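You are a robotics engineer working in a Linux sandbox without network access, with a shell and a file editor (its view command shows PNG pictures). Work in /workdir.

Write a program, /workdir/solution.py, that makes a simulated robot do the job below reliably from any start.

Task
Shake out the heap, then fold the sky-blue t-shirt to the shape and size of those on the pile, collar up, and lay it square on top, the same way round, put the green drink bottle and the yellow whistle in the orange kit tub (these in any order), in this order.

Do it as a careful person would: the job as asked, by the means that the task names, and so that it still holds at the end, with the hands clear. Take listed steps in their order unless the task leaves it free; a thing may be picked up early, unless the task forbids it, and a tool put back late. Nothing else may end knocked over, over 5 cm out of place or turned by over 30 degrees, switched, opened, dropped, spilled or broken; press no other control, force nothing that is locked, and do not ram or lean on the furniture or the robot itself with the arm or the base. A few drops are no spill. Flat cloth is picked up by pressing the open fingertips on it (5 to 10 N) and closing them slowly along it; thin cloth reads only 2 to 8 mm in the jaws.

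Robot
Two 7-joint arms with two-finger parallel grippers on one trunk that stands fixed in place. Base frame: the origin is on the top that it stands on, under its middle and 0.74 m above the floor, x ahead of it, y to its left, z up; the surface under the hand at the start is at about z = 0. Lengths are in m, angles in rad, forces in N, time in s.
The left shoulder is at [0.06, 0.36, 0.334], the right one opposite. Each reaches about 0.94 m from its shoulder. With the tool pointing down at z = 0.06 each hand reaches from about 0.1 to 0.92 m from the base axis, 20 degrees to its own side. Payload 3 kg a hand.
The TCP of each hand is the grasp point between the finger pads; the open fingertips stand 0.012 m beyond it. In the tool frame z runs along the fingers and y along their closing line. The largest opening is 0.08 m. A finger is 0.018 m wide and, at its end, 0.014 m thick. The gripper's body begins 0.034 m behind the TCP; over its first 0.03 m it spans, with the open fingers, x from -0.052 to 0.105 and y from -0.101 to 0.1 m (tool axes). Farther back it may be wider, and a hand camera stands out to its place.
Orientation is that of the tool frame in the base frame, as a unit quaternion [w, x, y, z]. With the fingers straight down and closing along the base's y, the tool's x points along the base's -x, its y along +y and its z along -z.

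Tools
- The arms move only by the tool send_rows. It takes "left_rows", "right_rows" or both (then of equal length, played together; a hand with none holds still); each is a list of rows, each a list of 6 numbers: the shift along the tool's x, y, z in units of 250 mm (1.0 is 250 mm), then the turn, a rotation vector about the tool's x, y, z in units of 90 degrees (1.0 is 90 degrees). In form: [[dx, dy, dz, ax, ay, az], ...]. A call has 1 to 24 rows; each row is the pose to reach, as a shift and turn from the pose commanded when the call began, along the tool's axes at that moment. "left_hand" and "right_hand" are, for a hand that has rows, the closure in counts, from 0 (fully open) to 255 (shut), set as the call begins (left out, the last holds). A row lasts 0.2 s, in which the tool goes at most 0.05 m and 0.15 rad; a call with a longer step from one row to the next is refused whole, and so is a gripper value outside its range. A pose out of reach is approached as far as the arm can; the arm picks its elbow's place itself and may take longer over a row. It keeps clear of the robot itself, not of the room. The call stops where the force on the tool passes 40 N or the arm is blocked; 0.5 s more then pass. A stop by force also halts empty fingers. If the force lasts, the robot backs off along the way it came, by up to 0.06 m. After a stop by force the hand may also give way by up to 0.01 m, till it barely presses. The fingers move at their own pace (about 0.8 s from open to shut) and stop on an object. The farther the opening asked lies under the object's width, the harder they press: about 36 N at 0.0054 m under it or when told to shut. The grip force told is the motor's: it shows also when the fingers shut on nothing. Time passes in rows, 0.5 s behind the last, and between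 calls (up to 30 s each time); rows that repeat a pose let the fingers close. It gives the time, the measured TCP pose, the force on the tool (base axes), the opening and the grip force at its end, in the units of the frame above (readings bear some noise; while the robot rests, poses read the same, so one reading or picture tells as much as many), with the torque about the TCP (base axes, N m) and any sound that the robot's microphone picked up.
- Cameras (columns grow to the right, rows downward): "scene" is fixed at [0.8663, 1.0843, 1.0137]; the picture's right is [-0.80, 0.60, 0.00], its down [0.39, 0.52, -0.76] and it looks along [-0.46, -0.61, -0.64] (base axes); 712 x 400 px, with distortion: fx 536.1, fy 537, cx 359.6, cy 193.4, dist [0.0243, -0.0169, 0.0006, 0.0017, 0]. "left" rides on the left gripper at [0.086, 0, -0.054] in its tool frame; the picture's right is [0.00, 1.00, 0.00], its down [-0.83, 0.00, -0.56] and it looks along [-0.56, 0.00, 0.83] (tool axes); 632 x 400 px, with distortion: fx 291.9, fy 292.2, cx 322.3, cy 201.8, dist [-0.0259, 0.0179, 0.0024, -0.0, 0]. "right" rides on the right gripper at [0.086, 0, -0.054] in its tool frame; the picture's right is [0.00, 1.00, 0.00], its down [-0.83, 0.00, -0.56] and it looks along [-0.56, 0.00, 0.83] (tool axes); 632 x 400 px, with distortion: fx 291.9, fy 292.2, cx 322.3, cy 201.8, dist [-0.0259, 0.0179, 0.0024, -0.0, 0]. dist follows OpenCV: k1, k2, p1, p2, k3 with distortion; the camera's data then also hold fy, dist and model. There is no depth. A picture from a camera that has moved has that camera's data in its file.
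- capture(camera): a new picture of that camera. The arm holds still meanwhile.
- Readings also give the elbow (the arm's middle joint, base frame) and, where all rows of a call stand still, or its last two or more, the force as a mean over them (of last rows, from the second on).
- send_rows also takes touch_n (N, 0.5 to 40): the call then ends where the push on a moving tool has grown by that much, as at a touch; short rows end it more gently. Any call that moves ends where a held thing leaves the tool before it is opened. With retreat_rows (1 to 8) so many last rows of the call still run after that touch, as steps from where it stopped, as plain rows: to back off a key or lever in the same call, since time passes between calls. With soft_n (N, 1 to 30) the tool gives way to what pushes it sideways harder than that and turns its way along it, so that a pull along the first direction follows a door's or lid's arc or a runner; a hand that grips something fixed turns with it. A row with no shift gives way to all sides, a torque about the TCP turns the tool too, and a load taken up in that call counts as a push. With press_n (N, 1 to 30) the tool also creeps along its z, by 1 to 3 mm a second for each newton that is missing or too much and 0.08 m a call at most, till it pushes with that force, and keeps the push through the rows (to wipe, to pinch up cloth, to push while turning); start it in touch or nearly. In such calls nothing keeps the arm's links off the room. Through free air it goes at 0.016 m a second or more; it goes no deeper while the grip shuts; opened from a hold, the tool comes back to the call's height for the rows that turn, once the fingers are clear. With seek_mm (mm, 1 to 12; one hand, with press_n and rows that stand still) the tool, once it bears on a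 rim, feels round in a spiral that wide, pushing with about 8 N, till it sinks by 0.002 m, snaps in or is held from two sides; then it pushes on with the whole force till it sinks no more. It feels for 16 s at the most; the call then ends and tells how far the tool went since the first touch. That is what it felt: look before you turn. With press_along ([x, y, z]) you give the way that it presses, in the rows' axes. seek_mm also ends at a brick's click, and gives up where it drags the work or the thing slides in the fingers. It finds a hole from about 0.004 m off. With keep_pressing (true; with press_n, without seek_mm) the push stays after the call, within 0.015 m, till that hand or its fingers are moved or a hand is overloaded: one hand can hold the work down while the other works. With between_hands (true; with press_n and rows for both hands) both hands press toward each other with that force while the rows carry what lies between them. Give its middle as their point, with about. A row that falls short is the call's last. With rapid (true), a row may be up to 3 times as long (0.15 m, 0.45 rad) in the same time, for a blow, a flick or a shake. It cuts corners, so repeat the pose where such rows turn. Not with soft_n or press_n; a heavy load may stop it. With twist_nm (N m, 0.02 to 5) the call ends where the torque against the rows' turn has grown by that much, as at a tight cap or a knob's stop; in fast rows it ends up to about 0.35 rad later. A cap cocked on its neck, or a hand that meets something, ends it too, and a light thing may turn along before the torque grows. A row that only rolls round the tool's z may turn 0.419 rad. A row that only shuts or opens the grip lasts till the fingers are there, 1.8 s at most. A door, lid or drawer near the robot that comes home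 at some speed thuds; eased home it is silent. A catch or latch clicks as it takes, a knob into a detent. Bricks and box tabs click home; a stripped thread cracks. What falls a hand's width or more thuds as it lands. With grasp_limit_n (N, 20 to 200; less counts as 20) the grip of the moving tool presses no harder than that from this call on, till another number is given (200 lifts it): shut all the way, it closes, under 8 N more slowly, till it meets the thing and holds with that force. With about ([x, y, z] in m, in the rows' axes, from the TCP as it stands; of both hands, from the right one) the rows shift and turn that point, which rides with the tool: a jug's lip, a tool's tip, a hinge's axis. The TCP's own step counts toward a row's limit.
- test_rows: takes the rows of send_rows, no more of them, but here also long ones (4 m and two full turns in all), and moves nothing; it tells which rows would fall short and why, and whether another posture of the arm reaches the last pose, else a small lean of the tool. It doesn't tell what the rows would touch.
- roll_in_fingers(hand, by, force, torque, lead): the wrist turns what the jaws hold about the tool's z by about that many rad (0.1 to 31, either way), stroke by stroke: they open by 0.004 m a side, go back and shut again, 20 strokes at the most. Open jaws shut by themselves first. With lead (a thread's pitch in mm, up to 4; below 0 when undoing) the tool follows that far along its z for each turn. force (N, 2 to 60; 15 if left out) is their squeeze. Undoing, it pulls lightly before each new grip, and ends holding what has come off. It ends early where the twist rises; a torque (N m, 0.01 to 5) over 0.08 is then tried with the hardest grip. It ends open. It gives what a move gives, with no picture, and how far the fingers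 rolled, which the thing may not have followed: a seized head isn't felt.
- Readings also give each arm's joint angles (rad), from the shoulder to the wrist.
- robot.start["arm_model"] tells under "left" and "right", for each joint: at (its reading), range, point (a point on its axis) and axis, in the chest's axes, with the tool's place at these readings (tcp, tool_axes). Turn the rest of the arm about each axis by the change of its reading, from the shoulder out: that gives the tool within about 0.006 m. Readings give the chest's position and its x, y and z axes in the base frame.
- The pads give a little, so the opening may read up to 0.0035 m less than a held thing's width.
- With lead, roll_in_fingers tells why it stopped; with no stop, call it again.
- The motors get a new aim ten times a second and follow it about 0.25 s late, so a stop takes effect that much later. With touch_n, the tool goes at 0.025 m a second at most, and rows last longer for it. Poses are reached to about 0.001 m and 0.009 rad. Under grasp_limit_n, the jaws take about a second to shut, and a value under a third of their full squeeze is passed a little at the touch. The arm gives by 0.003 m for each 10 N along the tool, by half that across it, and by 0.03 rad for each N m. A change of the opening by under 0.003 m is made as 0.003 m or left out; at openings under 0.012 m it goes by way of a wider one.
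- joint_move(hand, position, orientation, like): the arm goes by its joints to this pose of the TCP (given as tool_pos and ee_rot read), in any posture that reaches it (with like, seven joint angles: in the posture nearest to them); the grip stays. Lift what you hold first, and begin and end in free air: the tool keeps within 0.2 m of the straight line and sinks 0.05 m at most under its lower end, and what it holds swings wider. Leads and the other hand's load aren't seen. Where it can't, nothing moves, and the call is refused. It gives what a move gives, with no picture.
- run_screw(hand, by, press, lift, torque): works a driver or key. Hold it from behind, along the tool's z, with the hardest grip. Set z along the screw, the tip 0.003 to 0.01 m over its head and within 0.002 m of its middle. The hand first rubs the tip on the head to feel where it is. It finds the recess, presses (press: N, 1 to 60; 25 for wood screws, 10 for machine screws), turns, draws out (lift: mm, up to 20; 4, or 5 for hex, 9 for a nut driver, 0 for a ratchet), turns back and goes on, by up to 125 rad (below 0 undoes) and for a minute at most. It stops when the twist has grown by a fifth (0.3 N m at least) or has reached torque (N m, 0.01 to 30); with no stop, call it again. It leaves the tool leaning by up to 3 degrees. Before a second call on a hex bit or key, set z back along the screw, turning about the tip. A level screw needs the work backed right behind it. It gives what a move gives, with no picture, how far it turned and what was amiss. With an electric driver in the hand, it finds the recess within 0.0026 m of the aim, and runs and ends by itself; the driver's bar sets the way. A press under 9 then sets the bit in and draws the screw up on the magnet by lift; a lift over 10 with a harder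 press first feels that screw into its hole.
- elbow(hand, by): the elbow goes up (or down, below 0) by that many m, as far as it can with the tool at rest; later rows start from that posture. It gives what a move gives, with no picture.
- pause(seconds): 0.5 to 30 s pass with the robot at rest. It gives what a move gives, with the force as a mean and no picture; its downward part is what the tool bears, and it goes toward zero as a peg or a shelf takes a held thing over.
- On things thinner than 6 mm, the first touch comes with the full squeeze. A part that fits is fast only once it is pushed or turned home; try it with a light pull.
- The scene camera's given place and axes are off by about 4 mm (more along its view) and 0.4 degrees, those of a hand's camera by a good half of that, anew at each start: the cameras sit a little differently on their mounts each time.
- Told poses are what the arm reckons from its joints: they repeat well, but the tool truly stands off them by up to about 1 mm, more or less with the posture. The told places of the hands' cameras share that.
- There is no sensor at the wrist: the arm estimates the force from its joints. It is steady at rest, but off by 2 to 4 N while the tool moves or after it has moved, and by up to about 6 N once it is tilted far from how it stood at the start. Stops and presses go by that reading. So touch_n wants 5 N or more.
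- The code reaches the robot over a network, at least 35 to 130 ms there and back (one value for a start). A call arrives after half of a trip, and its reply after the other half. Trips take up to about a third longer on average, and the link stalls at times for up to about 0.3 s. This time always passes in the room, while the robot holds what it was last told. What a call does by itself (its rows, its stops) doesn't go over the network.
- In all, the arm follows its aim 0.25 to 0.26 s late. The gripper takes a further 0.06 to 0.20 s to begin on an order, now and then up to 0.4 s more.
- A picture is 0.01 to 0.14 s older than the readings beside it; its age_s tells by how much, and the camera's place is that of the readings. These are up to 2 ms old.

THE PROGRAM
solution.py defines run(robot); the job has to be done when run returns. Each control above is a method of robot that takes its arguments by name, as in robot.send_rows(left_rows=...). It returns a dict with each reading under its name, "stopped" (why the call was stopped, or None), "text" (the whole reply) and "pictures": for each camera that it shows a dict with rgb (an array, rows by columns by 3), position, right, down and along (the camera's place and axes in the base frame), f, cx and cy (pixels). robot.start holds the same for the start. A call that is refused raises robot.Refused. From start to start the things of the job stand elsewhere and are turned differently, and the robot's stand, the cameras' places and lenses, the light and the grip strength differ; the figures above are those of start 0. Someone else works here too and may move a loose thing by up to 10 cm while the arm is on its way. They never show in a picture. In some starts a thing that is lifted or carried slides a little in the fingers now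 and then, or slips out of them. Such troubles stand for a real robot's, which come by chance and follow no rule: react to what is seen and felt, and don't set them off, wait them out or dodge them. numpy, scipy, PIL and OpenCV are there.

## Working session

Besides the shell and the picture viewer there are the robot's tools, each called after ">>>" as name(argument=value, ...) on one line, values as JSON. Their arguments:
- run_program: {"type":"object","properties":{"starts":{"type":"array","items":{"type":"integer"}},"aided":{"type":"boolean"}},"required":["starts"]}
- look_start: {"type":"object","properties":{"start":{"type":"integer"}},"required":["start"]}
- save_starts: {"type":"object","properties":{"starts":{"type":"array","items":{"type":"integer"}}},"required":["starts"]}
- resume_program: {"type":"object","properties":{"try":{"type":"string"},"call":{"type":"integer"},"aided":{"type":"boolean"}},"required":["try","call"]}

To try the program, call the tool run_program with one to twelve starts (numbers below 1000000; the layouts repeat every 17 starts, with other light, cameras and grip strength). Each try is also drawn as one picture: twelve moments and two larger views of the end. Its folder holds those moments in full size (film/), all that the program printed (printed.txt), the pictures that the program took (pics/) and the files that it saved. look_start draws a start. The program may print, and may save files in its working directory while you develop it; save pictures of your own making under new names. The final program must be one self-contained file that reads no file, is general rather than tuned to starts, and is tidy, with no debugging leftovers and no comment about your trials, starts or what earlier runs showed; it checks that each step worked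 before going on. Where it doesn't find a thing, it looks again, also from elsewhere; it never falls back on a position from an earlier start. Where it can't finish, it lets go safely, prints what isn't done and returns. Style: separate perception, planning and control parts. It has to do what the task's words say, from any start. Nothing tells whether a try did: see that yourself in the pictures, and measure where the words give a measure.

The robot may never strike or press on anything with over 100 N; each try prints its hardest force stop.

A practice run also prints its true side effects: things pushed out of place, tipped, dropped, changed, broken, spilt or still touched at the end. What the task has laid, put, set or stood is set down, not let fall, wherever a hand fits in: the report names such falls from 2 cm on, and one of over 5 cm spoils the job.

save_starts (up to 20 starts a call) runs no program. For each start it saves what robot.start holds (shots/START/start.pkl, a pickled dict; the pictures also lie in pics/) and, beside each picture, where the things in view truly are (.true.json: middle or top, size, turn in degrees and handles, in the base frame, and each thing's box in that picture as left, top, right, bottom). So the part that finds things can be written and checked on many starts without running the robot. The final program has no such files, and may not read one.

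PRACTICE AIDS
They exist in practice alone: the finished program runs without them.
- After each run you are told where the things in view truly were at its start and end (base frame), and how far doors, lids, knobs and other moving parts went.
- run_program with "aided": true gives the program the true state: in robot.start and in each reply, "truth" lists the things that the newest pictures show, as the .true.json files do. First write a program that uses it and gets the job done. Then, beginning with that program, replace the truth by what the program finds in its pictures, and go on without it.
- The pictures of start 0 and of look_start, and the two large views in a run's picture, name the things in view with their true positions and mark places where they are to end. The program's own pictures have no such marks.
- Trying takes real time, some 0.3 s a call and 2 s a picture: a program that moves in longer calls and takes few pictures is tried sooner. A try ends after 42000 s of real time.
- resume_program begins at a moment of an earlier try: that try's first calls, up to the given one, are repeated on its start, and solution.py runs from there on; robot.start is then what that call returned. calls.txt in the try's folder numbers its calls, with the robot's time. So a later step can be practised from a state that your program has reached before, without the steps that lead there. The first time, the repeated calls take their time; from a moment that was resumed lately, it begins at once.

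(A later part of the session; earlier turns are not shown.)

```bash
cd /workdir/dev; cat src/2_map.py src/3_kit.py
```

```text
# --- The table and what stands on it ---

class TableMap:
    """What covers each cell of the table, and how far each cell is from obstacles."""

    CELL = 0.005
    MIDDLE, HALF = np.array([0.35, 0.0]), np.array([0.6, 1.0])
    KINDS = ("unseen", "other", "table", "shirt", "wood", "white", "orange", "yellow", "green")

    def __init__(self, views):
        tops = [TopView(v, self.MIDDLE, self.HALF, 0.0, self.CELL, v.cast) for v in views]
        self.xy = tops[0].xy
        self.kind = np.zeros(self.xy.shape[:2], int)
        nearest = np.full(self.kind.shape, np.inf)
        for view, top in zip(views, tops):
            slant = np.where(top.seen, np.linalg.norm(self.xy - view.origin[:2], axis=-1), np.inf)
            kind = np.ones_like(self.kind)
            for number, name in enumerate(self.KINDS[2:], 2):
                kind[top.mask(name)] = number
            self.kind = np.where(slant < nearest, kind, self.kind)
            nearest = np.minimum(nearest, slant)

        surface = self.patch(self.of("table"), 0.1)
        if surface is None:
            raise Trouble("the table top is not in view")
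        self.low, self.high = self.xy[surface].min(0), self.xy[surface].max(0)
        self.low[0] = min(self.low[0], 0.0)
        self.middle = np.array([0.43, np.clip((self.low[1] + self.high[1]) / 2, -0.06, 0.06)])
        self.on_table = ((self.xy >= self.low) & (self.xy <= self.high)).all(-1)
        self.robot = np.min([np.linalg.norm(self.xy - s, axis=-1) - 0.1 for s in SHOULDER.values()]
                            + [np.linalg.norm(self.xy, axis=-1) - 0.06], axis=0) < 0

        # Whatever stands beside the table may be tall.
        beside = (self.xy[..., 1] < self.low[1] - 0.05) | (self.xy[..., 1] > self.high[1] + 0.05)
        things = self.on_table & ndimage.binary_opening(~self.of("unseen", "table", "shirt"), iterations=2)
        # The hand's body just clears the pile's rounded edge.
        raised = self.on_table & (ndimage.binary_dilation(ndimage.binary_opening(self.of("orange", "green")))
                                  | ndimage.binary_erosion(self.of("white"), iterations=3))
        self.cloth_room = self._distance(things | self.robot | ~self.on_table)
        self.finger_room = self._distance(things | self.robot | beside)
        self.hand_room = self._distance(raised | self.robot | beside)

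    def _distance(self, blocked):
        return (ndimage.distance_transform_edt(~blocked) - ndimage.distance_transform_edt(blocked)) * self.CELL

    def with_pile(self, frame):
        """A copy of the map with the pile standing in that frame as well."""
        board = (np.abs(frame.local(self.xy)) < PILE_BOARD / 2).all(-1)
        later, distance = copy(self), self._distance(board)
        later.cloth_room = np.minimum(self.cloth_room, distance)
        later.hand_room = np.minimum(self.hand_room, distance + 0.01)
        return later

    def of(self, *names):
        return np.isin(self.kind, [self.KINDS.index(name) for name in names])

    def patch(self, mask, least_area):
        labels, count = ndimage.label(ndimage.binary_opening(mask))
        sizes = np.bincount(labels.ravel())[1:] * self.CELL ** 2
        return labels == 1 + np.argmax(sizes) if count and sizes.max() >= least_area else None

    def spot(self, material, least_area):
        """Roughly where a thing of that material is, or None."""
        patch = self.patch(self.of(material) & self.on_table & ~self.robot, least_area)
        return None if patch is None else self.xy[patch].mean(0)

    def room(self, field, points):
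        cells = np.round((np.asarray(points)[..., :2] - self.xy[0, 0]) / self.CELL).astype(int)
        return field[np.clip(cells[..., 0], 0, field.shape[0] - 1), np.clip(cells[..., 1], 0, field.shape[1] - 1)]

    def hand_clearance(self, points, yaw):
        """How far the body of a hand at table level stays from all that stands higher than it."""
        heading, closing = toward(yaw), toward(yaw + np.pi / 2)
        return np.min([self.room(self.hand_room, points + a * heading + b * closing) - radius
                       for a, b, radius in HAND_BODY], axis=0)


# --- The kit ---

# `frame` has its origin where the thing is grasped, at height z, and `along` toward cap or mouthpiece.
# `round` tells that it is round there, seen from above.
Item = namedtuple("Item", "frame z round")
RING = toward(np.linspace(0, 2 * np.pi, 24, endpoint=False)).T


def fit_solid(view, blob, solid, guesses):
    """The frame in which a solid (points: across, along, z) shows the blob's hull, and the misfit."""
    seen = (blob.outline @ RING.T).max(0)
    scale = ((view.origin[2] - blob.top.z) / (view.origin[2] - solid[:, 2]))[:, None]

    def misfit(q):
        shown = view.origin[:2] + scale * (Frame(q[:2], q[2]).world(solid[:, :2]) - view.origin[:2])
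        return (shown @ RING.T).max(0) - seen

    best = min((least_squares(misfit, np.r_[blob.centre, angle], loss="soft_l1", f_scale=0.002, x_scale=[1, 1, 10])
                for angle in guesses), key=lambda fit: fit.cost)
    return Frame(best.x[:2], wrap(best.x[2])), float(np.mean(np.abs(best.fun)))


def find_tub(view, near):
    """The tub's frame; `along` runs its long way."""
    top = view.top(near, 0.24, TUB_RIM)
    blob = top.blob(top.mask("orange"), 0.008, bridge=0.012, smooth=0.004)
    if blob is None or not blob.whole:
        return None
    corners = centred_rectangle(TUB_SIZE - 0.024)
    rim = (corners[:, None] + 0.012 * RING).reshape(-1, 2)
    solid = np.array([at(p, z) for p in rim for z in (TUB_FLOOR, TUB_RIM)])
    frame, misfit = fit_solid(view, blob, solid, [long_axis(blob)])
    return frame if misfit < 0.005 else None


def support_under(view, point):
    """The height of what a standing thing stands on: the table or a board."""
    top = view.top(point, 0.045, BOARD_TOP)
    return BOARD_TOP if top.mask("wood").sum() > 0.35 * top.mask("table").sum() else 0.0


def find_bottle(view, near):
    top = view.top(near, 0.24, 0.05)
    green = top.mask("green")
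    close = ndimage.distance_transform_edt(~ndimage.binary_opening(green)) * top.cell < 0.06
    blob = top.blob(green | (top.mask("white") & close), 0.002, bridge=0.008, smooth=0.005)
    if blob is None or not blob.whole or (green & blob.patch).sum() * top.cell ** 2 < 1e-4:
        return None
    rings = np.array([[*(radius * spoke), height] for height, radius in BOTTLE_PROFILE for spoke in RING])
    upright, upright_misfit = fit_solid(view, blob, rings + [0, 0, BOARD_TOP / 2], [0.0])
    lying, lying_misfit = fit_solid(view, blob, rings[:, [0, 2, 1]] + [0, -BOTTLE_MIDDLE, BOTTLE_RADIUS],
                                    long_axis(blob) + np.array([0, np.pi]))
    if min(upright_misfit, lying_misfit) > 0.008:
        return None
    if upright_misfit < lying_misfit:
        return Item(Frame(upright.origin, 0.0), support_under(view, upright.origin) + BOTTLE_CAP, True)
    return Item(lying, BOTTLE_RADIUS, False)


def find_whistle(view, near):
    top = view.top(near, 0.22, 0.016, 0.001)
    blob = top.blob(top.mask("yellow"), 2.5e-4, bridge=0.004, smooth=0.004)
    if blob is None or not blob.whole:
        return None
    depth = ndimage.distance_transform_edt(blob.patch)
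    chamber = top.xy[depth > 0.85 * depth.max()].mean(0)
    axis = np.linalg.eigh(np.cov(blob.points.T))[1][:, 1]
    return Item(Frame(chamber, bearing(axis * np.sign(axis @ (blob.centre - chamber) + 1e-9))), 0.016, True)


def spot_in_tub(view, tub, z, materials):
    """Where a picture shows one of the materials inside the tub, at about that height; or None."""
    top = view.top(tub.origin, 0.11, z)
    inside = (np.abs(tub.local(top.xy)) < TUB_SIZE / 2 - 0.01).all(-1)
    shown = ndimage.binary_opening(inside & np.any([top.mask(material) for material in materials], axis=0), iterations=2)
    return top.xy[shown].mean(0) if shown.sum() * top.cell ** 2 > 2.5e-4 else None


def shows_at(view, point, z, materials):
    """Whether a picture shows one of the materials at a place."""
    top = view.top(point, 0.006, z, 0.001)
    return np.any([top.mask(material) for material in materials], axis=0).mean() > 0.5
```

```bash
cd /workdir/dev; cat src/4_planning.py
```

```text
# =============================================================================
# Planning
# =============================================================================
# A hand's way is an array of waypoints (x, y, z, yaw, pitch). Yaw is the heading, square to the
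# closing line and away from the camera; pitch tips the fingers toward the heading.

SAFE_Z = 0.19               # clears the standing bottle
PINCH_Z = TIP + 0.0013      # the fingertips bear on one layer of cloth, but never on the bare table
PINCH_GAP = 0.034           # opening for a pinch at a single edge
THICK_GAP = 0.045           # ... at a folded one
HEAP_GAP = 0.05             # ... and in the heap
PINCH_OUTSIDE = 0.003       # the outer finger comes down this far outside the edge
LIGHT_GIVE, FIRM_GIVE = 0.0017, 0.003   # the arm gives like a spring: these make about 6 and 10 N
FOLD_SLACK = 0.007          # cloth that a fold's bend takes up
COMB_HEIGHT = 0.005
COMB_GAP = 0.018
COMB_LENGTH = 0.04
LAY_LEAD = 0.03             # how far a shirt is dragged as it is trailed down
WIDEST_SPAN = 0.56
SIDE_ARC, CROSS_ARC = 0.95, 0.8
SIDE_BEND = 0.005
CROSS_CREASE = 0.25         # from the collar; taking the fold in the fingers rolls it back from there
CLOSE_PITCH = 0.1           # keeps the wrists of two facing hands apart
CARRY_GAP, CARRY_INSIDE, CARRY_PITCH, CARRY_HANG = 0.04, 0.0, 0.3, 0.22
CARRY_BEFORE, CARRY_SHORT, CARRY_END_Z, CARRY_SPEED, CARRY_COMB = 0.035, 0.02, 0.026, 0.16, 0.02
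PILE_SPARE = 0.05
LAY_SPEED, FOLD_SPEED = 0.3, 0.2
SIZE_TOLERANCE = 0.022
FACING, ABREAST, ANY_TURN = (0.0,), (np.pi / 2, -np.pi / 2), (0.0, 0.5, -0.5, 1.0, -1.0)

# A way to trail the shirt down, in the frame in which it comes to lie: where the hands hold it,
# which way they travel, and how far it hangs down from them.
Lay = namedtuple("Lay", "holds travel hang")
HEM_HOLD = HEM_HALF - PINCH_GAP + PINCH_OUTSIDE
HEM_LAY = Lay(np.array([[-HEM_HOLD, CORNER_INSET], [HEM_HOLD, CORNER_INSET]]), np.array([0, -1]), 0.43)
SLEEVE_LAY = Lay(np.array([[-0.215, 0.3], [0.215, 0.3]]), np.array([0, 1]), 0.32)
SIDE_LAYS = {side: Lay(np.array([[side * HEM_HOLD, CORNER_INSET], [side * HEM_HOLD, 0.28]]), np.array([side, 0]), 0.38)
             for side in (-1, 1)}


def waypoint(point, z, yaw, pitch=0.0):
    return np.array([point[0], point[1], z, yaw, pitch])


def pinch_depth(gap=PINCH_GAP):
    """How far inside the edge the cloth is held after a pinch."""
    return gap - PINCH_OUTSIDE


def reach_margin(hand, points, spare=0.0):
    """How far inside the hand's reach the points are; `spare` is what leaning the hand may add."""
    points = np.asarray(points)[..., :2]
    own, foreign = (np.linalg.norm(points - SHOULDER[h], axis=-1) for h in (hand, other(hand)))
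    free = np.min([own - REACH[0], REACH[1] - own, foreign - SHOULDER_ROOM], axis=0) + spare
    return np.minimum(free, np.linalg.norm(points, axis=-1) - TRUNK_ROOM)


def arm_clearance(hand, point, obstacle):
    """How far an obstacle stays from the upper part of the arm whose hand is at a point."""
    arm, offset = 0.7 * (point - SHOULDER[hand]), obstacle - SHOULDER[hand]
    nearest = np.clip((offset * arm).sum(-1) / (arm * arm).sum(-1), 0, 1)[..., None] * arm
    return np.linalg.norm(offset - nearest, axis=-1)


def pair_margin(left, right, spare=0.0, clearance=0.18):
    """Margin for both hands to be at their points at once, without the arms meeting."""
    apart = np.linalg.norm(left - right, axis=-1)
    uncrossed = left[..., 1] - right[..., 1] + np.interp(apart, [0.15, 0.28], [-0.07, 0.06])
    return np.min([reach_margin("left", left, spare), reach_margin("right", right, spare), uncrossed,
                   arm_clearance("left", left, right) - clearance,
                   arm_clearance("right", right, left) - clearance], axis=0)


def shared(first, second):
    """Two points, in their order, each under the hand that takes it."""
    hands = HANDS if pair_margin(first, second, 0.02) >= pair_margin(second, first, 0.02) else HANDS[::-1]
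    return dict(zip(hands, (first, second)))


def within_wrist(hand, way):
    """The way with its yaws unwrapped and placed best in the wrist's range, and the margin left."""
    way = np.array(way, float)
    way[:, 3] = np.unwrap(way[:, 3])
    offset = way[:, :2] - SHOULDER[hand]
    turn = way[:, 3] - np.unwrap(np.arctan2(offset[:, 1], offset[:, 0])) + SIDE[hand] * 0.83
    shift = -2 * np.pi * np.round((turn.max() + turn.min()) / (4 * np.pi))
    way[:, 3] += shift
    return way, 2.75 - np.abs(turn + shift).max()


def best_heading(table, hand, way, yaws):
    """The way turned by that of the yaws which suits the wrist and the surroundings best."""
    def merit(yaw):
        turned, margin = within_wrist(hand, way + [0, 0, 0, yaw, 0])
        low = [table.hand_clearance(w[:2], w[3]) for w in turned if w[2] < 0.025]
        return min([0.1 * margin, 0.025] + low) - 0.002 * yaws.index(yaw)

    return within_wrist(hand, way + [0, 0, 0, max(yaws, key=merit), 0])[0]


def facing_pair(middle, axis, apart, z, pitch=0.0):
    """Waypoints of two hands that face each other; `axis` is the bearing from right to left."""
    return {hand: waypoint(middle + SIDE[hand] * apart / 2 * toward(axis), z, axis - np.pi * (hand == "left"), pitch)
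            for hand in HANDS}


def pair_ways(table, pairs, turns=FACING):
    """The ways through pairs of waypoints, each hand turned by that of the turns which suits it best."""
    return {hand: best_heading(table, hand, np.array([pair[hand] for pair in pairs]), turns) for hand in HANDS}


def pair_line(points):
    """The middle of the two hands' points, the bearing from right to left, and their distance."""
    span = points["left"] - points["right"]
    return points["right"] + span / 2, np.pi / 2 + wrap(bearing(span) - np.pi / 2), norm(span)


def grasp_margin(table, points, turns):
    """Margin for two hands to pinch at their points, facing each other but for one of the turns."""
    margins = [pair_margin(points["left"], points["right"], 0.02)]
    for hand, point in points.items():
        yaws = pair_line(points)[1] - np.pi * (hand == "left") + np.array(turns)
        margins += [max(table.hand_clearance(point, yaw) for yaw in yaws) + 0.012,
                    table.room(table.finger_room, point) - 0.015]
    return float(min(margins))


def left_side(frame):
    """The sign of `across` on which the left hand works."""
    return 1.0 if frame.across[1] > 0 else -1.0


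def hands_across(frame):
    """The hands in the order in which they work along a frame's `across`."""
    return HANDS[::-int(left_side(frame))]


# --- Where to lay the shirt ---

class Sites:
    """Margins for a frame of one bearing, for many places of its origin at once."""

    GRID = np.stack(np.meshgrid(np.arange(0.12, 0.75, 0.01), np.arange(-0.4, 0.45, 0.01)), -1).reshape(-1, 2)

    def __init__(self, table, angle, origins=GRID):
        self.table, self.angle, self.origins = table, angle, origins
        self.frame = Frame(np.zeros(2), angle)
        self.left = left_side(self.frame)

    def place(self, across, along):
        return self.origins + self.frame.world([across, along])

    def cloth(self, polygon):
        inner = (polygon + polygon.mean(0)) / 2
        points = np.vstack([polygon, along_polygon(polygon, 0.05), along_polygon(inner, 0.08)])
        return np.min([self.table.room(self.table.cloth_room, self.place(*p)) for p in points], axis=0)

    def hand(self, across, along, yaws):
        return 0.01 + np.max([self.table.hand_clearance(self.place(across, along), self.angle + yaw)
                              for yaw in yaws], axis=0)

    def pair(self, across, along, spare=0.02, clearance=0.18):
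        return pair_margin(self.place(self.left * across, along), self.place(-self.left * across, along), spare, clearance)

    def facing(self, along):
        """Two hands that face each other across the folded shirt, down at the table."""
        return np.min([self.pair(NARROWEST, along)]
                      + [self.hand(s * NARROWEST, along, [s * np.pi / 2]) for s in (-1, 1)], axis=0)

    def hem(self):
        """Two hands abreast at the corners of the hem."""
        return np.min([self.pair(HEM_HOLD, CORNER_INSET)]
                      + [self.hand(s * 0.145, CORNER_INSET, [0, np.pi]) for s in (-1, 1)], axis=0)

    def side(self):
        """Two hands at the hem corner and the armpit of the side that is the easier to take."""
        margins = []
        for lay in SIDE_LAYS.values():
            corner, armpit = (self.place(*hold) for hold in lay.holds)
            margins.append(np.min([np.maximum(pair_margin(corner, armpit), pair_margin(armpit, corner))]
                                  + [self.hand(*hold, [0, np.pi]) for hold in lay.holds], axis=0))
        return np.max(margins, axis=0)

    def lay(self, lay, hands):
        """The hands on their way as they trail the shirt down."""
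        holds = dict(zip(hands, lay.holds))
        return np.min([pair_margin(*(self.place(*holds[hand] - back * lay.travel) for hand in HANDS), spare, clearance)
                       for back, spare, clearance in ((0, 0.04, 0.18), (lay.hang / 2, 0.06, 0.225),
                                                      (lay.hang + LAY_LEAD, 0.06, 0.225))], axis=0)

    def shaking(self, lay, hands):
        """A shirt is shaken out to lie here, so that it can be taken by its hem or by a side next."""
        margins = [self.lay(lay, hands), self.hem(), self.side(), self.cloth(rectangle(0.17, -0.02, 0.3))]
        margins += [self.hand(*hold, np.arange(4) * np.pi / 2) for hold in lay.holds]
        return np.minimum(np.min(margins, axis=0), 0.03)

    def folding(self):
        """The least margin over all that the hands do to lay a shirt here and fold it."""
        margins = [self.cloth(SHIRT_OUTLINE), self.hem(), self.lay(HEM_LAY, hands_across(self.frame)),
                   self.facing(0.385), self.facing(-0.01)]
        for s in (-1, 1):
            hems = np.array([self.place(s * across, 0.015) for across in (0.145, 0.01)])
            sleeves = np.array([self.place(s * across, 0.32) for across in (0.215, -0.05)])
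            margins += [np.maximum(pair_margin(hems, sleeves, 0.02).min(0), pair_margin(sleeves, hems, 0.02).min(0)),
                        self.hand(s * 0.215, 0.32, [0, np.pi])]
        return np.min(margins, axis=0)

    def taking_up(self):
        """The shirt that was folded here is taken by the corners of its fold."""
        return np.minimum(self.cloth(rectangle(0.095, -0.03, 0.19)), self.facing(0.155))

    def stacking(self):
        """Both hands trail a folded shirt onto a pile that has its middle here."""
        ahead = np.minimum(self.place(0, 0.115)[:, 0] - 0.32, self.place(0, -0.15)[:, 0] - 0.26)
        return np.min([self.pair(NARROWEST, 0.115, PILE_SPARE, 0.1), self.pair(NARROWEST, -0.15, 0.09, 0.1), ahead], axis=0)


def best_site(table, pile, most_turn, margin):
    """The frame, about the pile's way round, where a margin (a function of `Sites`) is widest; and that margin."""
    choices = []
    for turn in np.radians(np.arange(-most_turn, most_turn + 1, 7.5)):
        sites = Sites(table, wrap(turn + np.pi * (left_side(pile) > 0)))
        margins = margin(sites)
        choices.append((Frame(sites.origins[np.argmax(margins)], sites.angle), margins.max()))
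    return max(choices, key=lambda choice: choice[1])


def off_middle(sites):
    return np.linalg.norm(sites.place(0, 0.15) - sites.table.middle, axis=1)


def plan_folding_site(table, pile):
    """Where to fold the shirt, given the frame of the pile as it will stand when the shirt goes onto it."""
    later = table.with_pile(pile)

    def merit(sites):
        margin = np.minimum(sites.folding(), Sites(later, sites.angle).taking_up())
        return np.minimum(margin, 0.03) - 0.01 * off_middle(sites) - 0.005 * abs(np.sin(sites.angle - pile.angle))

    return best_site(table, pile, 60, merit)[0]


def plan_first_site(table, pile):
    """Where to lay the shirt by its sleeves."""
    return best_site(table, pile, 45, lambda sites: sites.shaking(SLEEVE_LAY, hands_across(pile))
                     - 0.05 * off_middle(sites) - 0.02 * abs(np.sin(sites.angle)))[0]


def plan_side_lay(table, pile, hem, front_up):
    """How to take the shirt by one side and lay it back up, about the pile's way round.

    Returns the side, the hands for hem corner and armpit, the lay and its site; None if there is no way.
    """
    choices = []
    for side in (-1, 1):
        lay = SIDE_LAYS[-side if front_up else side]
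        for hands in (HANDS, HANDS[::-1]):
            margin = grasp_margin(table, dict(zip(hands, hem.world(SIDE_LAYS[side].holds))), FACING + (np.pi,))
            if margin > -0.02:
                site, room = best_site(table, pile, 60, lambda sites: sites.shaking(lay, hands) - 0.03 * off_middle(sites))
                choices.append((min(margin, room) + 0.1 * room, side, hands, lay, site))
    return max(choices, key=lambda choice: choice[0])[1:] if choices else None


def plan_lay(table, points, turns, lay, hands, site, apart, end_z):
    """Ways for two hands that take cloth at their points, shake it out and trail it flat onto a site.

    `apart` is their distance before and after the stretch. The stages: pinch, lift, stretch, shake and lay.
    """
    middle, first, span = pair_line(points)
    end, last, _ = pair_line(dict(zip(hands, site.world(lay.holds))))
    run = site.world(lay.travel * (lay.hang + LAY_LEAD)) - site.origin
    over, top = end - 0.7 * run, lay.hang + 0.06
    lift = [facing_pair(middle, first, span, 0.12), facing_pair(middle, first, apart[0], lay.hang + 0.02)]
    lift += [facing_pair(middle + t * (over - middle), first + t * (last - first), apart[0], top)
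             for t in np.linspace(0, 1, 2 + int(abs(last - first) / 0.3))[1:]]
    shake = [facing_pair(over, last, apart[1], top + rise) for rise in (0.09, -0.01, 0.08, 0.0)]
    trail = [facing_pair(end - back * run, last, apart[1], z)
             for back, z in ((1, lay.hang + 0.03), (0.1, end_z + 0.04), (0, end_z))]
    stages = [[facing_pair(middle, first, span, TIP)], lift, [facing_pair(over, last, apart[1], top)], shake + trail]
    ways = pair_ways(table, [pair for stage in stages for pair in stage], turns)
    ends = np.cumsum([len(stage) for stage in stages])
    return [{hand: way[end - len(stage):end] for hand, way in ways.items()} for stage, end in zip(stages, ends)]


def narrowed(ways, apart):
    """The ways of two hands, brought no farther apart than that."""
    span = ways["left"][:, :2] - ways["right"][:, :2]
    excess = span * np.maximum(1 - apart / np.linalg.norm(span, axis=1, keepdims=True), 0) / 2
    return {hand: way - SIDE[hand] * np.pad(excess, ((0, 0), (0, 3))) for hand, way in ways.items()}


# --- Heap, folds and carry ---

def plan_heap_drag(table, corners):
    """One hand draws the heap by a corner to where both hands can take it."""
    t = np.linspace(0, 1, 14)[:, None]
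    heights = np.r_[TIP, np.full(len(t) - 2, 0.07), 0.03]
    ends = [np.array([x, y]) for x in np.arange(0.32, 0.53, 0.05) for y in np.arange(-0.2, 0.21, 0.04)]
    choices = []
    for corner, inward in corners:
        start = corner + 0.03 * inward
        hand = choose_hand(start)

        def merit(track):
            behind = np.linalg.norm(track - track[-1], axis=1)
            tails = [track[np.argmin(np.abs(behind - length))] for length in (0.3, 0.43)]
            grasps = [grasp_margin(table, shared(tail, track[-1]), FACING) for tail in tails]
            return (min(*grasps, 0.02, reach_margin(hand, track, 0.06).min())
                    + 0.1 * np.minimum(table.room(table.cloth_room, track[2:]), 0.14).mean()
                    + 0.1 * min(*table.room(table.cloth_room, np.array(tails + [track[-1]])), 0.16))

        track = max((start + t * (end - start) + np.sin(np.pi * t) * bow * toward(bearing(end - start) + np.pi / 2)
                     for end in ends for bow in (-0.12, -0.06, 0, 0.06, 0.12)), key=merit)
        yaws = [bearing(inward) + flip + turn for turn in (0, 0.4, -0.4, 0.8, -0.8, 1.2, -1.2) for flip in (0, np.pi)]
        way = best_heading(table, hand, np.array([waypoint(p, z, 0.0) for p, z in zip(track, heights)]), yaws)
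        margin = min(reach_margin(hand, start, 0.03), table.hand_clearance(start, way[0, 3]) + 0.01, 0.03)
        choices.append((margin - 0.02 * norm(start - table.middle), hand, way))
    return max(choices, key=lambda choice: choice[0])[1:]


def fold_arc(start, end, height, land_z, count):
    """Waypoints (yaw still zero) that turn a flap over without pulling at the cloth under it."""
    t = np.linspace(0, 1, count + 1)
    z = TIP + LAYER + height * (1 - np.abs(2 * t - 1) ** 1.5) + t * (land_z - TIP - LAYER)
    return np.array([waypoint(start + s * (end - start), h, 0.0) for s, h in zip(t, z)])


def plan_side_fold(table, frame, side, edges, crease):
    """Ways that fold one side in at across = side * crease; `edges` are its hem and sleeve points."""
    ways = {}
    for (hand, edge), facing in zip(shared(*edges).items(), (0.0, np.pi)):
        across, along = frame.local(edge)
        flap = side * across - pinch_depth() - crease
        start, end = (frame.world([side * u, along]) for u in (crease + flap, crease - flap + FOLD_SLACK))
        arc = fold_arc(start, end, SIDE_ARC * flap, TIP + COMB_HEIGHT + 2 * LAYER, 8)
        ways[hand] = best_heading(table, hand, arc, [frame.angle + facing, frame.angle + facing + np.pi])
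    return ways


def plan_cross_fold(frame, edges, crease):
    """Ways that fold the collar end over at along = crease; `edges` are the two shoulder points."""
    ways = {}
    for hand, edge in zip(hands_across(frame), edges):
        across, along = frame.local(edge)
        flap = along - pinch_depth(THICK_GAP) - crease
        start, end = (frame.world([across, v]) for v in (crease + flap, crease - flap + 2.5 * FOLD_SLACK))
        arc = fold_arc(start, end, CROSS_ARC * flap, TIP + COMB_HEIGHT + 4 * LAYER, 14)
        ways[hand] = within_wrist(hand, arc + [0, 0, 0, frame.angle + np.sign(across) * np.pi / 2, CLOSE_PITCH])[0]
    return ways


def plan_carry(table, package, edges, pile):
    """Ways that take the folded shirt by the two `edges` of its fold, hang it, and trail it onto the pile."""
    hands, half = hands_across(pile.frame), pile.size[1] / 2
    middle, first, apart = pair_line(dict(zip(hands, edges - (pinch_depth(CARRY_GAP) + CARRY_INSIDE) * package.along)))
    last, top = pair_line(dict(zip(hands, pile.frame.world([[-1, 0], [1, 0]]))))[1], PILE_TOP + CARRY_HANG + 0.03
    up, over = middle - 0.08 * package.along, pile.frame.world([0, -half - CARRY_BEFORE])
    pairs = [facing_pair(middle, first, apart, TIP, CLOSE_PITCH),
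             facing_pair(middle - 0.015 * package.along, first, apart, 0.06, CLOSE_PITCH)]
    pairs += [facing_pair(up + t * (over - up), first + t * (last - first), apart, top, CARRY_PITCH) for t in (0, 0.33, 0.67, 1)]
    pairs += [facing_pair(pile.frame.world([0, along]), last, apart, PILE_TOP + z, CARRY_PITCH) for along, z in
              ((-half - CARRY_BEFORE, CARRY_HANG - 0.005), (half - CARRY_SHORT - 0.015, CARRY_END_Z + 0.014),
               (half - CARRY_SHORT, CARRY_END_Z))]
    return pair_ways(table, pairs)


# --- The pile's board ---

def plan_pile_shift(table, pile):
    """The least shift (across, along) of the pile's board that brings it well within reach of both hands."""
    shifts = np.stack(np.meshgrid(np.arange(-25, 26), np.arange(-45, 46)), -1).reshape(-1, 2) * 0.01
    sites = Sites(table, pile.angle, pile.world(shifts))
    margin = sites.stacking()
    if margin[len(shifts) // 2] > -0.02:
        return np.zeros(2)
    for point in along_polygon(centred_rectangle(PILE_BOARD), 0.04):
        fresh = (np.abs(shifts + point) > PILE_BOARD / 2 + 0.04).any(1)
        margin = np.minimum(margin, np.where(fresh, table.room(table.cloth_room, sites.place(*point)), 1))
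    cost = np.abs(shifts) @ [1, 1.5] + 0.05 * (shifts != 0).sum(1) - 10 * np.minimum(margin, 0)
    return shifts[np.argmin(cost)]


def plan_push(pile, step):
    """The hand and its way (start, end) that pushes the board by a step across or along, with open fingers."""
    direction = unit(pile.world(step) - pile.origin)
    edge = pile.origin - direction * (np.abs(unit(step)) @ PILE_BOARD / 2 + 0.01)
    track = edge + np.array([[-0.022], [norm(step)]]) * direction
    hand = min(HANDS, key=lambda hand: norm(pile.origin - SHOULDER[hand]))
    aside = toward(bearing(direction) + np.pi / 2)
    if reach_margin(hand, track[0]) < 0:
        track += 0.03 * np.sign(aside @ (edge - SHOULDER[hand])) * aside
    # The hand leans away from the pile, if the wrist allows with its camera uppermost.
    for yaw, pitch in ((bearing(-direction), -0.5), (bearing(direction), 0.3)):
        z = 0.0025 + TIP * np.cos(pitch) + 0.009 * abs(np.sin(pitch))
        way, margin = within_wrist(hand, [waypoint(point, z, yaw, pitch) for point in track])
        if margin > 0.3:
            break
    return hand, way


# --- The kit ---

def choose_hand(*points):
    return max(HANDS, key=lambda hand: min(reach_margin(hand, point) for point in points))


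def plan_parking(table, bottle, tub, keep_off):
    """A free place for the bottle, far from where the shirt is handled."""
    spots = table.xy[table.of("table") & table.on_table]
    margins = [table.room(table.cloth_room, spots) - 0.065, table.room(table.hand_room, spots) - 0.11, spots[:, 0] - 0.2]
    margins += [np.linalg.norm(spots - point, axis=1) - distance for point, distance in keep_off]
    merits = [np.minimum(np.min(margins + [reach_margin(hand, spots) - 0.01], axis=0), 0.015)
              + min(reach_margin(hand, bottle, 0.02), 0) + 0.01 * (hand == choose_hand(tub)) for hand in HANDS]
    return spots[np.argmax(np.max(merits, axis=0) + 0.15 * np.abs(spots[:, 1] - table.middle[1]))]


def any_way_round(point):
    return [Frame(point, k * np.pi / 4) for k in range(8)]


def tub_places(tub, item, whistle):
    """Frames for a thing in the tub: the whistle goes into a corner, the bottle clear of it."""
    if whistle is None:
        return [Frame(tub.world([u * 0.017, v * 0.034]), tub.angle + np.pi * (v < 0)) for u in (-1, 1) for v in (-1, 1)]
    u, v = np.where(tub.local(whistle) < 0, -1, 1)
    if item.round:
        return [Frame(tub.world([-u * 0.006, -v * 0.028]), angle) for angle in np.arange(12) * np.pi / 6]
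    return [Frame(tub.world([-u * 0.001, -v * 0.004]), bearing(tub.world([-u * 0.38, v * 0.92]) - tub.origin))]


def finger_clearance(tub, grasp, opening):
    """How far the open fingers stay from the tub's wall as they come down."""
    fingers = grasp[:2] + np.array([[-1], [1]]) * (opening / 2 + 0.01) * toward(grasp[3] + np.pi / 2)
    return np.linalg.norm(np.maximum(np.abs(tub.local(fingers)) - TUB_SIZE / 2, 0), axis=1).min() - 0.017


def plan_transfers(table, tub, item, opening, places):
    """Ways to take a thing to one of the places, best first: (hand, grasp and release waypoints)."""
    low, choices = item.z < TUB_RIM, []
    for hand in HANDS:
        for turn in np.arange(0, 8, 1 if item.round else 4) * np.pi / 4:
            for place in places:
                way, margin = within_wrist(hand, [waypoint(item.frame.origin, item.z, item.frame.angle + turn), waypoint(
                    place.origin, item.z, item.frame.angle + turn + wrap(place.angle - item.frame.angle))])
                merit = min(0.1 * margin, reach_margin(hand, way).min(), 0.03)
                merit += 0.002 * sum(np.cos(w[3] - bearing(w[:2] - SHOULDER[hand])) for w in way)
                if low:
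                    merit += 0.2 * min(table.hand_clearance(way[0, :2], way[0, 3]), 0.01) - 0.025 * abs(np.sin(turn))
                    merit += 5 * min(finger_clearance(tub, way[0], opening), 0)
                choices.append((merit, hand, way))
    return [choice[1:] for choice in sorted(choices, key=lambda choice: -choice[0])]
```

```bash
cd /workdir/dev; cat src/5_control.py
```

```text
# =============================================================================
# Control
# =============================================================================

ROW_TIME = 0.2
FAST, STEADY, SLOW, CREEP = 0.48, 0.22, 0.1, 0.01       # m/s
REST_POSTURE = [-0.23, -0.6, 0.0, 2.1, 0.0, 0.7, -0.23]


def attitude(hand, way_point):
    """The tool's axes at a waypoint, leaning in or out only as far as the arm's reach asks."""
    point, (yaw, pitch) = way_point[:3], way_point[3:]
    upright = Rotation.from_euler("ZY", [yaw, -pitch]).as_matrix() @ np.diag([-1.0, 1.0, -1.0])
    axis = np.cross(at(unit(point[:2] - SHOULDER[hand]), 0), [0, 0, 1.0])

    def leaning(lean):
        axes = Rotation.from_rotvec(axis * lean).as_matrix() @ upright
        flange = point - 0.207 * axes[:, 2]
        arm = flange - at(SHOULDER[hand], SHOULDER_Z)
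        wrist = norm(arm - 0.088 * unit(arm - axes[:, 2] * (arm @ axes[:, 2])))
        return axes, wrist, norm(flange[:2] - SHOULDER[other(hand)])

    lean, (axes, wrist, room) = 0.0, leaning(0.0)
    while (wrist > 0.7 or room < SHOULDER_ROOM - 0.02) and lean < 0.9:
        lean += 0.01
        axes, wrist, room = leaning(lean)
    # A hand that is pitched to push keeps both fingertips level while it is near the table.
    least = -0.6 if abs(pitch) < 0.25 else max(-0.6, 8 * (0.02 - point[2]))
    while wrist < 0.224 and lean > least and point[2] < 0.36:
        lean -= 0.01
        axes, wrist, room = leaning(lean)
    return axes


def fingertip_dip(hand, way_point, gap):
    """How much lower than those of an upright hand the fingertips reach at a waypoint."""
    return np.abs(attitude(hand, way_point)[2]) @ [0.009, gap / 2 + 0.014, TIP] - TIP


def eye_waypoint(hand, camera, yaw=0.0, lean=0.17):
    """The waypoint that puts the hand's camera at a place, looking down and `lean` ahead."""
    axes = Rotation.from_euler("ZY", [yaw, CAMERA_TILT - lean]).as_matrix() @ np.diag([-1.0, 1.0, -1.0])
    point = np.asarray(camera) - axes @ CAMERA_PLACE
    return within_wrist(hand, [waypoint(point, point[2], yaw, lean - CAMERA_TILT)])[0][0]


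class Arms:
    """Moves the two hands along waypoints and takes their pictures."""

    def __init__(self, robot):
        self.robot, self.reading = robot, robot.start
        self.casts, self.aim, self.place = {}, {}, {}
        for hand in HANDS:
            self._adopt(hand)

    def pose(self, hand):
        w, x, y, z = self.reading[hand + "_ee_rot"]
        return np.array(self.reading[hand + "_tool_pos"], float), Rotation.from_quat([x, y, z, w]).as_matrix()

    def gap(self, hand):
        return self.reading[hand + "_finger_gap"]

    def force(self, hand):
        return np.array(self.reading[hand + "_force"], float)

    def _adopt(self, hand):
        """Carry on from where the hand really is."""
        point, axes = self.aim[hand] = self.pose(hand)
        yaw = bearing(axes[:2, 1]) - np.pi / 2
        pitch = np.arctan2(axes[:2, 2] @ toward(yaw), -axes[2, 2])
        self.place[hand] = within_wrist(hand, [waypoint(point, point[2], yaw, pitch)])[0][0]

    def _poses(self, ways, speeds):
        """Row by row, the waypoint and the pose of each hand."""
        rapid = max(speeds) > 0.245
        most_turn = 0.32 if rapid else 0.13
        place, pose, rows = {h: self.place[h] for h in ways}, {h: self.aim[h] for h in ways}, []
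        for k, speed in enumerate(speeds):
            steps = {h: ways[h][k] - place[h] for h in ways}
            if k < len(speeds) - 1 and all(not step.any() for step in steps.values()):
                continue
            count = max(int(np.ceil(max(norm(s[:3]) / (speed * ROW_TIME), norm(s[3:]) / most_turn, 1) - 1e-6))
                        for s in steps.values())
            for i in range(1, count + 1):
                mid = {h: place[h] + steps[h] * i / count for h in ways}
                turns = {h: Rotation.from_matrix(pose[h][1].T @ attitude(h, mid[h])).as_rotvec() for h in ways}
                parts = max(int(np.ceil(max(norm(turn) / (1.1 * most_turn), 1))) for turn in turns.values())
                for t in np.arange(1, parts + 1) / parts:
                    rows.append({h: (mid[h], (pose[h][0] + t * (mid[h][:3] - pose[h][0]),
                                              pose[h][1] @ Rotation.from_rotvec(t * turns[h]).as_matrix()))
                                 for h in ways})
                pose = {h: rows[-1][h][1] for h in ways}
            place = {h: ways[h][k] for h in ways}
        return rows, rapid

    def _row(self, hand, pose):
        point, axes = self.aim[hand]
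        turn = Rotation.from_matrix(axes.T @ pose[1]).as_rotvec()
        return [float(v) for v in np.r_[axes.T @ (pose[0] - point) / 0.25, turn / (np.pi / 2)]]

    def move(self, ways, speed=STEADY, gap=None, **options):
        """Follow the ways, one speed for all or one for each leg. True if the hands got there."""
        ways = {hand: np.array(way, float) for hand, way in ways.items()}
        rows, rapid = self._poses(ways, np.broadcast_to(speed, len(next(iter(ways.values())))))
        if rapid:
            options["rapid"] = True
        for first in range(0, len(rows), 24):
            chunk = rows[first:first + 24]
            for hand in ways:
                options[hand + "_rows"] = [self._row(hand, row[hand][1]) for row in chunk]
                if gap is not None:
                    options[hand + "_hand"] = int(round(255 * (1 - gap / FULL_GAP)))
            self.reading = self.robot.send_rows(**options)
            arrived = not self.reading["stopped"] and all(self._is_at(h, chunk[-1][h][1]) for h in ways)
            for hand in ways:
                self.place[hand], self.aim[hand] = chunk[-1][hand]
                if not arrived or "press_n" in options:
                    self._adopt(hand)
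            if not arrived:
                return False
        return True

    def _is_at(self, hand, pose):
        point, axes = self.pose(hand)
        return norm(point - pose[0]) < 0.012 and Rotation.from_matrix(axes.T @ pose[1]).magnitude() < 0.06

    def can_follow(self, hand, way):
        """Whether the robot says that the hand alone can follow the way from where it is."""
        rows, _ = self._poses({hand: np.array(way)}, [0.7] * len(way))
        chosen = [rows[int(k)] for k in np.linspace(0, len(rows) - 1, min(len(rows), 24))]
        try:
            reply = self.robot.test_rows(**{hand + "_rows": [self._row(hand, row[hand][1]) for row in chosen]})
        except self.robot.Refused:
            return False
        return "fall short" not in reply["text"]

    def shifted(self, hand, offset=(0, 0), rise=0.0):
        return self.place[hand] + np.r_[offset, rise, 0, 0]

    def raised(self, hand, z=SAFE_Z):
        return self.shifted(hand, rise=max(z - self.place[hand][2], 0))

    def route(self, hand, goal, height=SAFE_Z):
        """Up, round the arm's own base, over the goal and down to it."""
        start, over = self.raised(hand, height), np.r_[goal[:2], max(goal[2], height), goal[3:]]
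        between = start + np.array([[0.33], [0.67]]) * (over - start)
        radii = [norm(w[:2] - SHOULDER[hand]) for w in (start, over)]
        for w in between:
            outward = w[:2] - SHOULDER[hand]
            w[:2] = SHOULDER[hand] + unit(outward) * max(norm(outward), min(*radii, 0.4))
        return np.array([start, *between, over, goal])

    def travel(self, goals, gap=None, insist=True):
        """Take empty hands to waypoints, over everything on the table; a hand with none goes to rest."""
        def go(hands):
            return self.move({hand: self.route(hand, goals[hand]) for hand in hands}, FAST, gap)

        resting = {hand: self.rest_waypoint(hand) for hand in HANDS if hand not in goals}
        goals = {**{h: w for h, w in resting.items() if norm(w - self.place[h]) > 0.02}, **goals}
        for hand in HANDS:
            if np.abs(self.reading[hand + "_joint angles"])[[0, 2]].max() > 1.9:
                self._unwind(hand)
        if not goals or go(list(goals)):
            return
        for attempt in range(2):
            if all([go([hand]) for hand in goals]):
                return
            for hand in HANDS:
                self._unwind(hand)
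        if insist:
            raise Trouble("the hands cannot get to where they are needed")

    def _unwind(self, hand):
        """Take an empty hand to its rest, with the elbow straight up."""
        rest = self.rest_waypoint(hand)
        if not self.move({hand: [self.raised(hand, 0.25)]}, FAST) and self.place[hand][2] < 0.12:
            return
        x, y, z, w = Rotation.from_matrix(attitude(hand, rest)).as_quat()
        try:
            self.reading = self.robot.joint_move(hand=hand, position=[float(v) for v in rest[:3]],
                                                 orientation=[float(v) for v in (w, x, y, z)], like=REST_POSTURE)
        except self.robot.Refused:
            self.move({hand: self.route(hand, rest)}, FAST)
        self._adopt(hand)

    def rest_waypoint(self, hand):
        return waypoint((0.36, 0.43 * SIDE[hand]), 0.5, 0.0)

    def picture(self, hand):
        view = View(self.robot.capture(camera=hand)["pictures"][hand], self.casts.get(hand))
        self.casts[hand] = view.cast
        return view

    def look(self, point, height):
        """A picture of a place from above, or from as near to that as an arm gets."""
        hand = "left" if point[1] > 0 else "right"
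        outward = point[:2] - SHOULDER[hand]
        if outward[0] < 0.15 and SIDE[hand] * outward[1] > 0.15:
            yaw, ahead = bearing(outward), 0.0
        else:
            yaw, ahead = 0.0, max(0.27 - point[0], -0.03)
        eye = eye_waypoint(hand, at(point[:2] + ahead * toward(yaw), height), yaw, 0.13 - np.arctan(ahead / height))
        self.travel({hand: eye}, FULL_GAP, insist=False)
        return self.picture(hand)

    def squeeze(self, hands, gap, shifts=None, rows=5, **options):
        """Set the opening while the hands creep by their shifts."""
        shifts = shifts or {}
        creep = np.minimum(np.arange(1, rows + 1) / 2, 1)
        ways = {hand: [self.shifted(hand, t * shifts.get(hand, np.zeros(2)) + 1e-4 * (k % 2))
                       for k, t in enumerate(creep)] for hand in hands}
        return self.move(ways, STEADY, gap, **options)

    def hover(self, starts, gap):
        self.travel({hand: np.r_[w[:2], max(w[2] + 0.09, 0.13), w[3:]] for hand, w in starts.items()}, gap)

    def pinch(self, grips, gap, inward=None, give=LIGHT_GIVE, support=0.0):
        """Press the open fingertips on cloth and close them, ending at the waypoints `grips`.

        With `inward`, the inner finger stands still while the outer one sweeps the edge up to it.
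        """
        shifts = {hand: inward[hand] * gap / 2 if inward else np.zeros(2) for hand in grips}
        starts = {hand: np.r_[w[:2] - shifts[hand], support + PINCH_Z, w[3:]] for hand, w in grips.items()}
        floors = {hand: w[2] + fingertip_dip(hand, w, gap) for hand, w in starts.items()}
        self.hover(starts, gap)
        down = {hand: [np.r_[w[:2], floors[hand] + give - LIGHT_GIVE + rise, w[3:]] for rise in (0.05, 0.02, 0.007, 0)]
                for hand, w in starts.items()}
        self.move(down, [STEADY, 0.15, 0.05, CREEP])
        for _ in range(3):
            rises = {hand: max(self.pose(hand)[0][2] - give, floors[hand]) - self.place[hand][2] for hand in grips}
            if max(np.abs(list(rises.values()))) < 0.001:
                break
            self.move({hand: [self.shifted(hand, rise=rise)] for hand, rise in rises.items()}, 0.012)
        if not self.squeeze(grips, 0.0, shifts) or any(self.gap(hand) > 0.02 for hand in grips):
            self.squeeze(grips, 0.0, rows=3)
        return self.holds(grips)

    def holds(self, hands):
        return all(0.0012 < self.gap(hand) < 0.025 for hand in hands)

    def comb_off(self, directions, length=COMB_LENGTH):
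        """Open a little and stroke on low, so that the pinched edge is laid out, then lift."""
        ways = {hand: [self.shifted(hand, direction * run, rise) for run, rise in
                       ((0.001, 0), (0.005, 0), (length, 0), (length + 0.008, 0.02))] for hand, direction in directions.items()}
        self.move(ways, [STEADY, STEADY, SLOW, STEADY], COMB_GAP)

    def let_go(self, hands):
        self.squeeze(hands, 0.04, rows=3)
        self.move({hand: [self.shifted(hand, rise=0.05)] for hand in hands})

    def set_down(self, hands):
        """Bring whatever the hands still hold down to the table and let go of it."""
        for hand in hands:
            if 0.0012 < self.gap(hand) < 0.062 and self.place[hand][2] > 0.1:
                self.move({hand: [self.shifted(hand, rise=0.1 - self.place[hand][2])]})
        self.let_go(hands)

    def feel_down(self, hand, z, speed=0.025):
        """Lower the hand slowly until it touches something, but not below z."""
        drop = self.place[hand][2] - z
        self.move({hand: [self.shifted(hand, rise=-drop)]}, speed, touch_n=6)
        return bool(self.reading["stopped"])

    def push(self, hand, way):
        """Come down with open fingers where the way starts and push along it. False if something was in the way."""
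        start, end = way
        self.hover({hand: start}, FULL_GAP)
        pushed = not self.feel_down(hand, start[2]) and self.move({hand: [end]}, 0.06)
        back = unit(start[:2] - end[:2])
        self.move({hand: [self.shifted(hand, 0.008 * back, 0.004), self.shifted(hand, 0.012 * back, 0.1)]})
        return pushed
```

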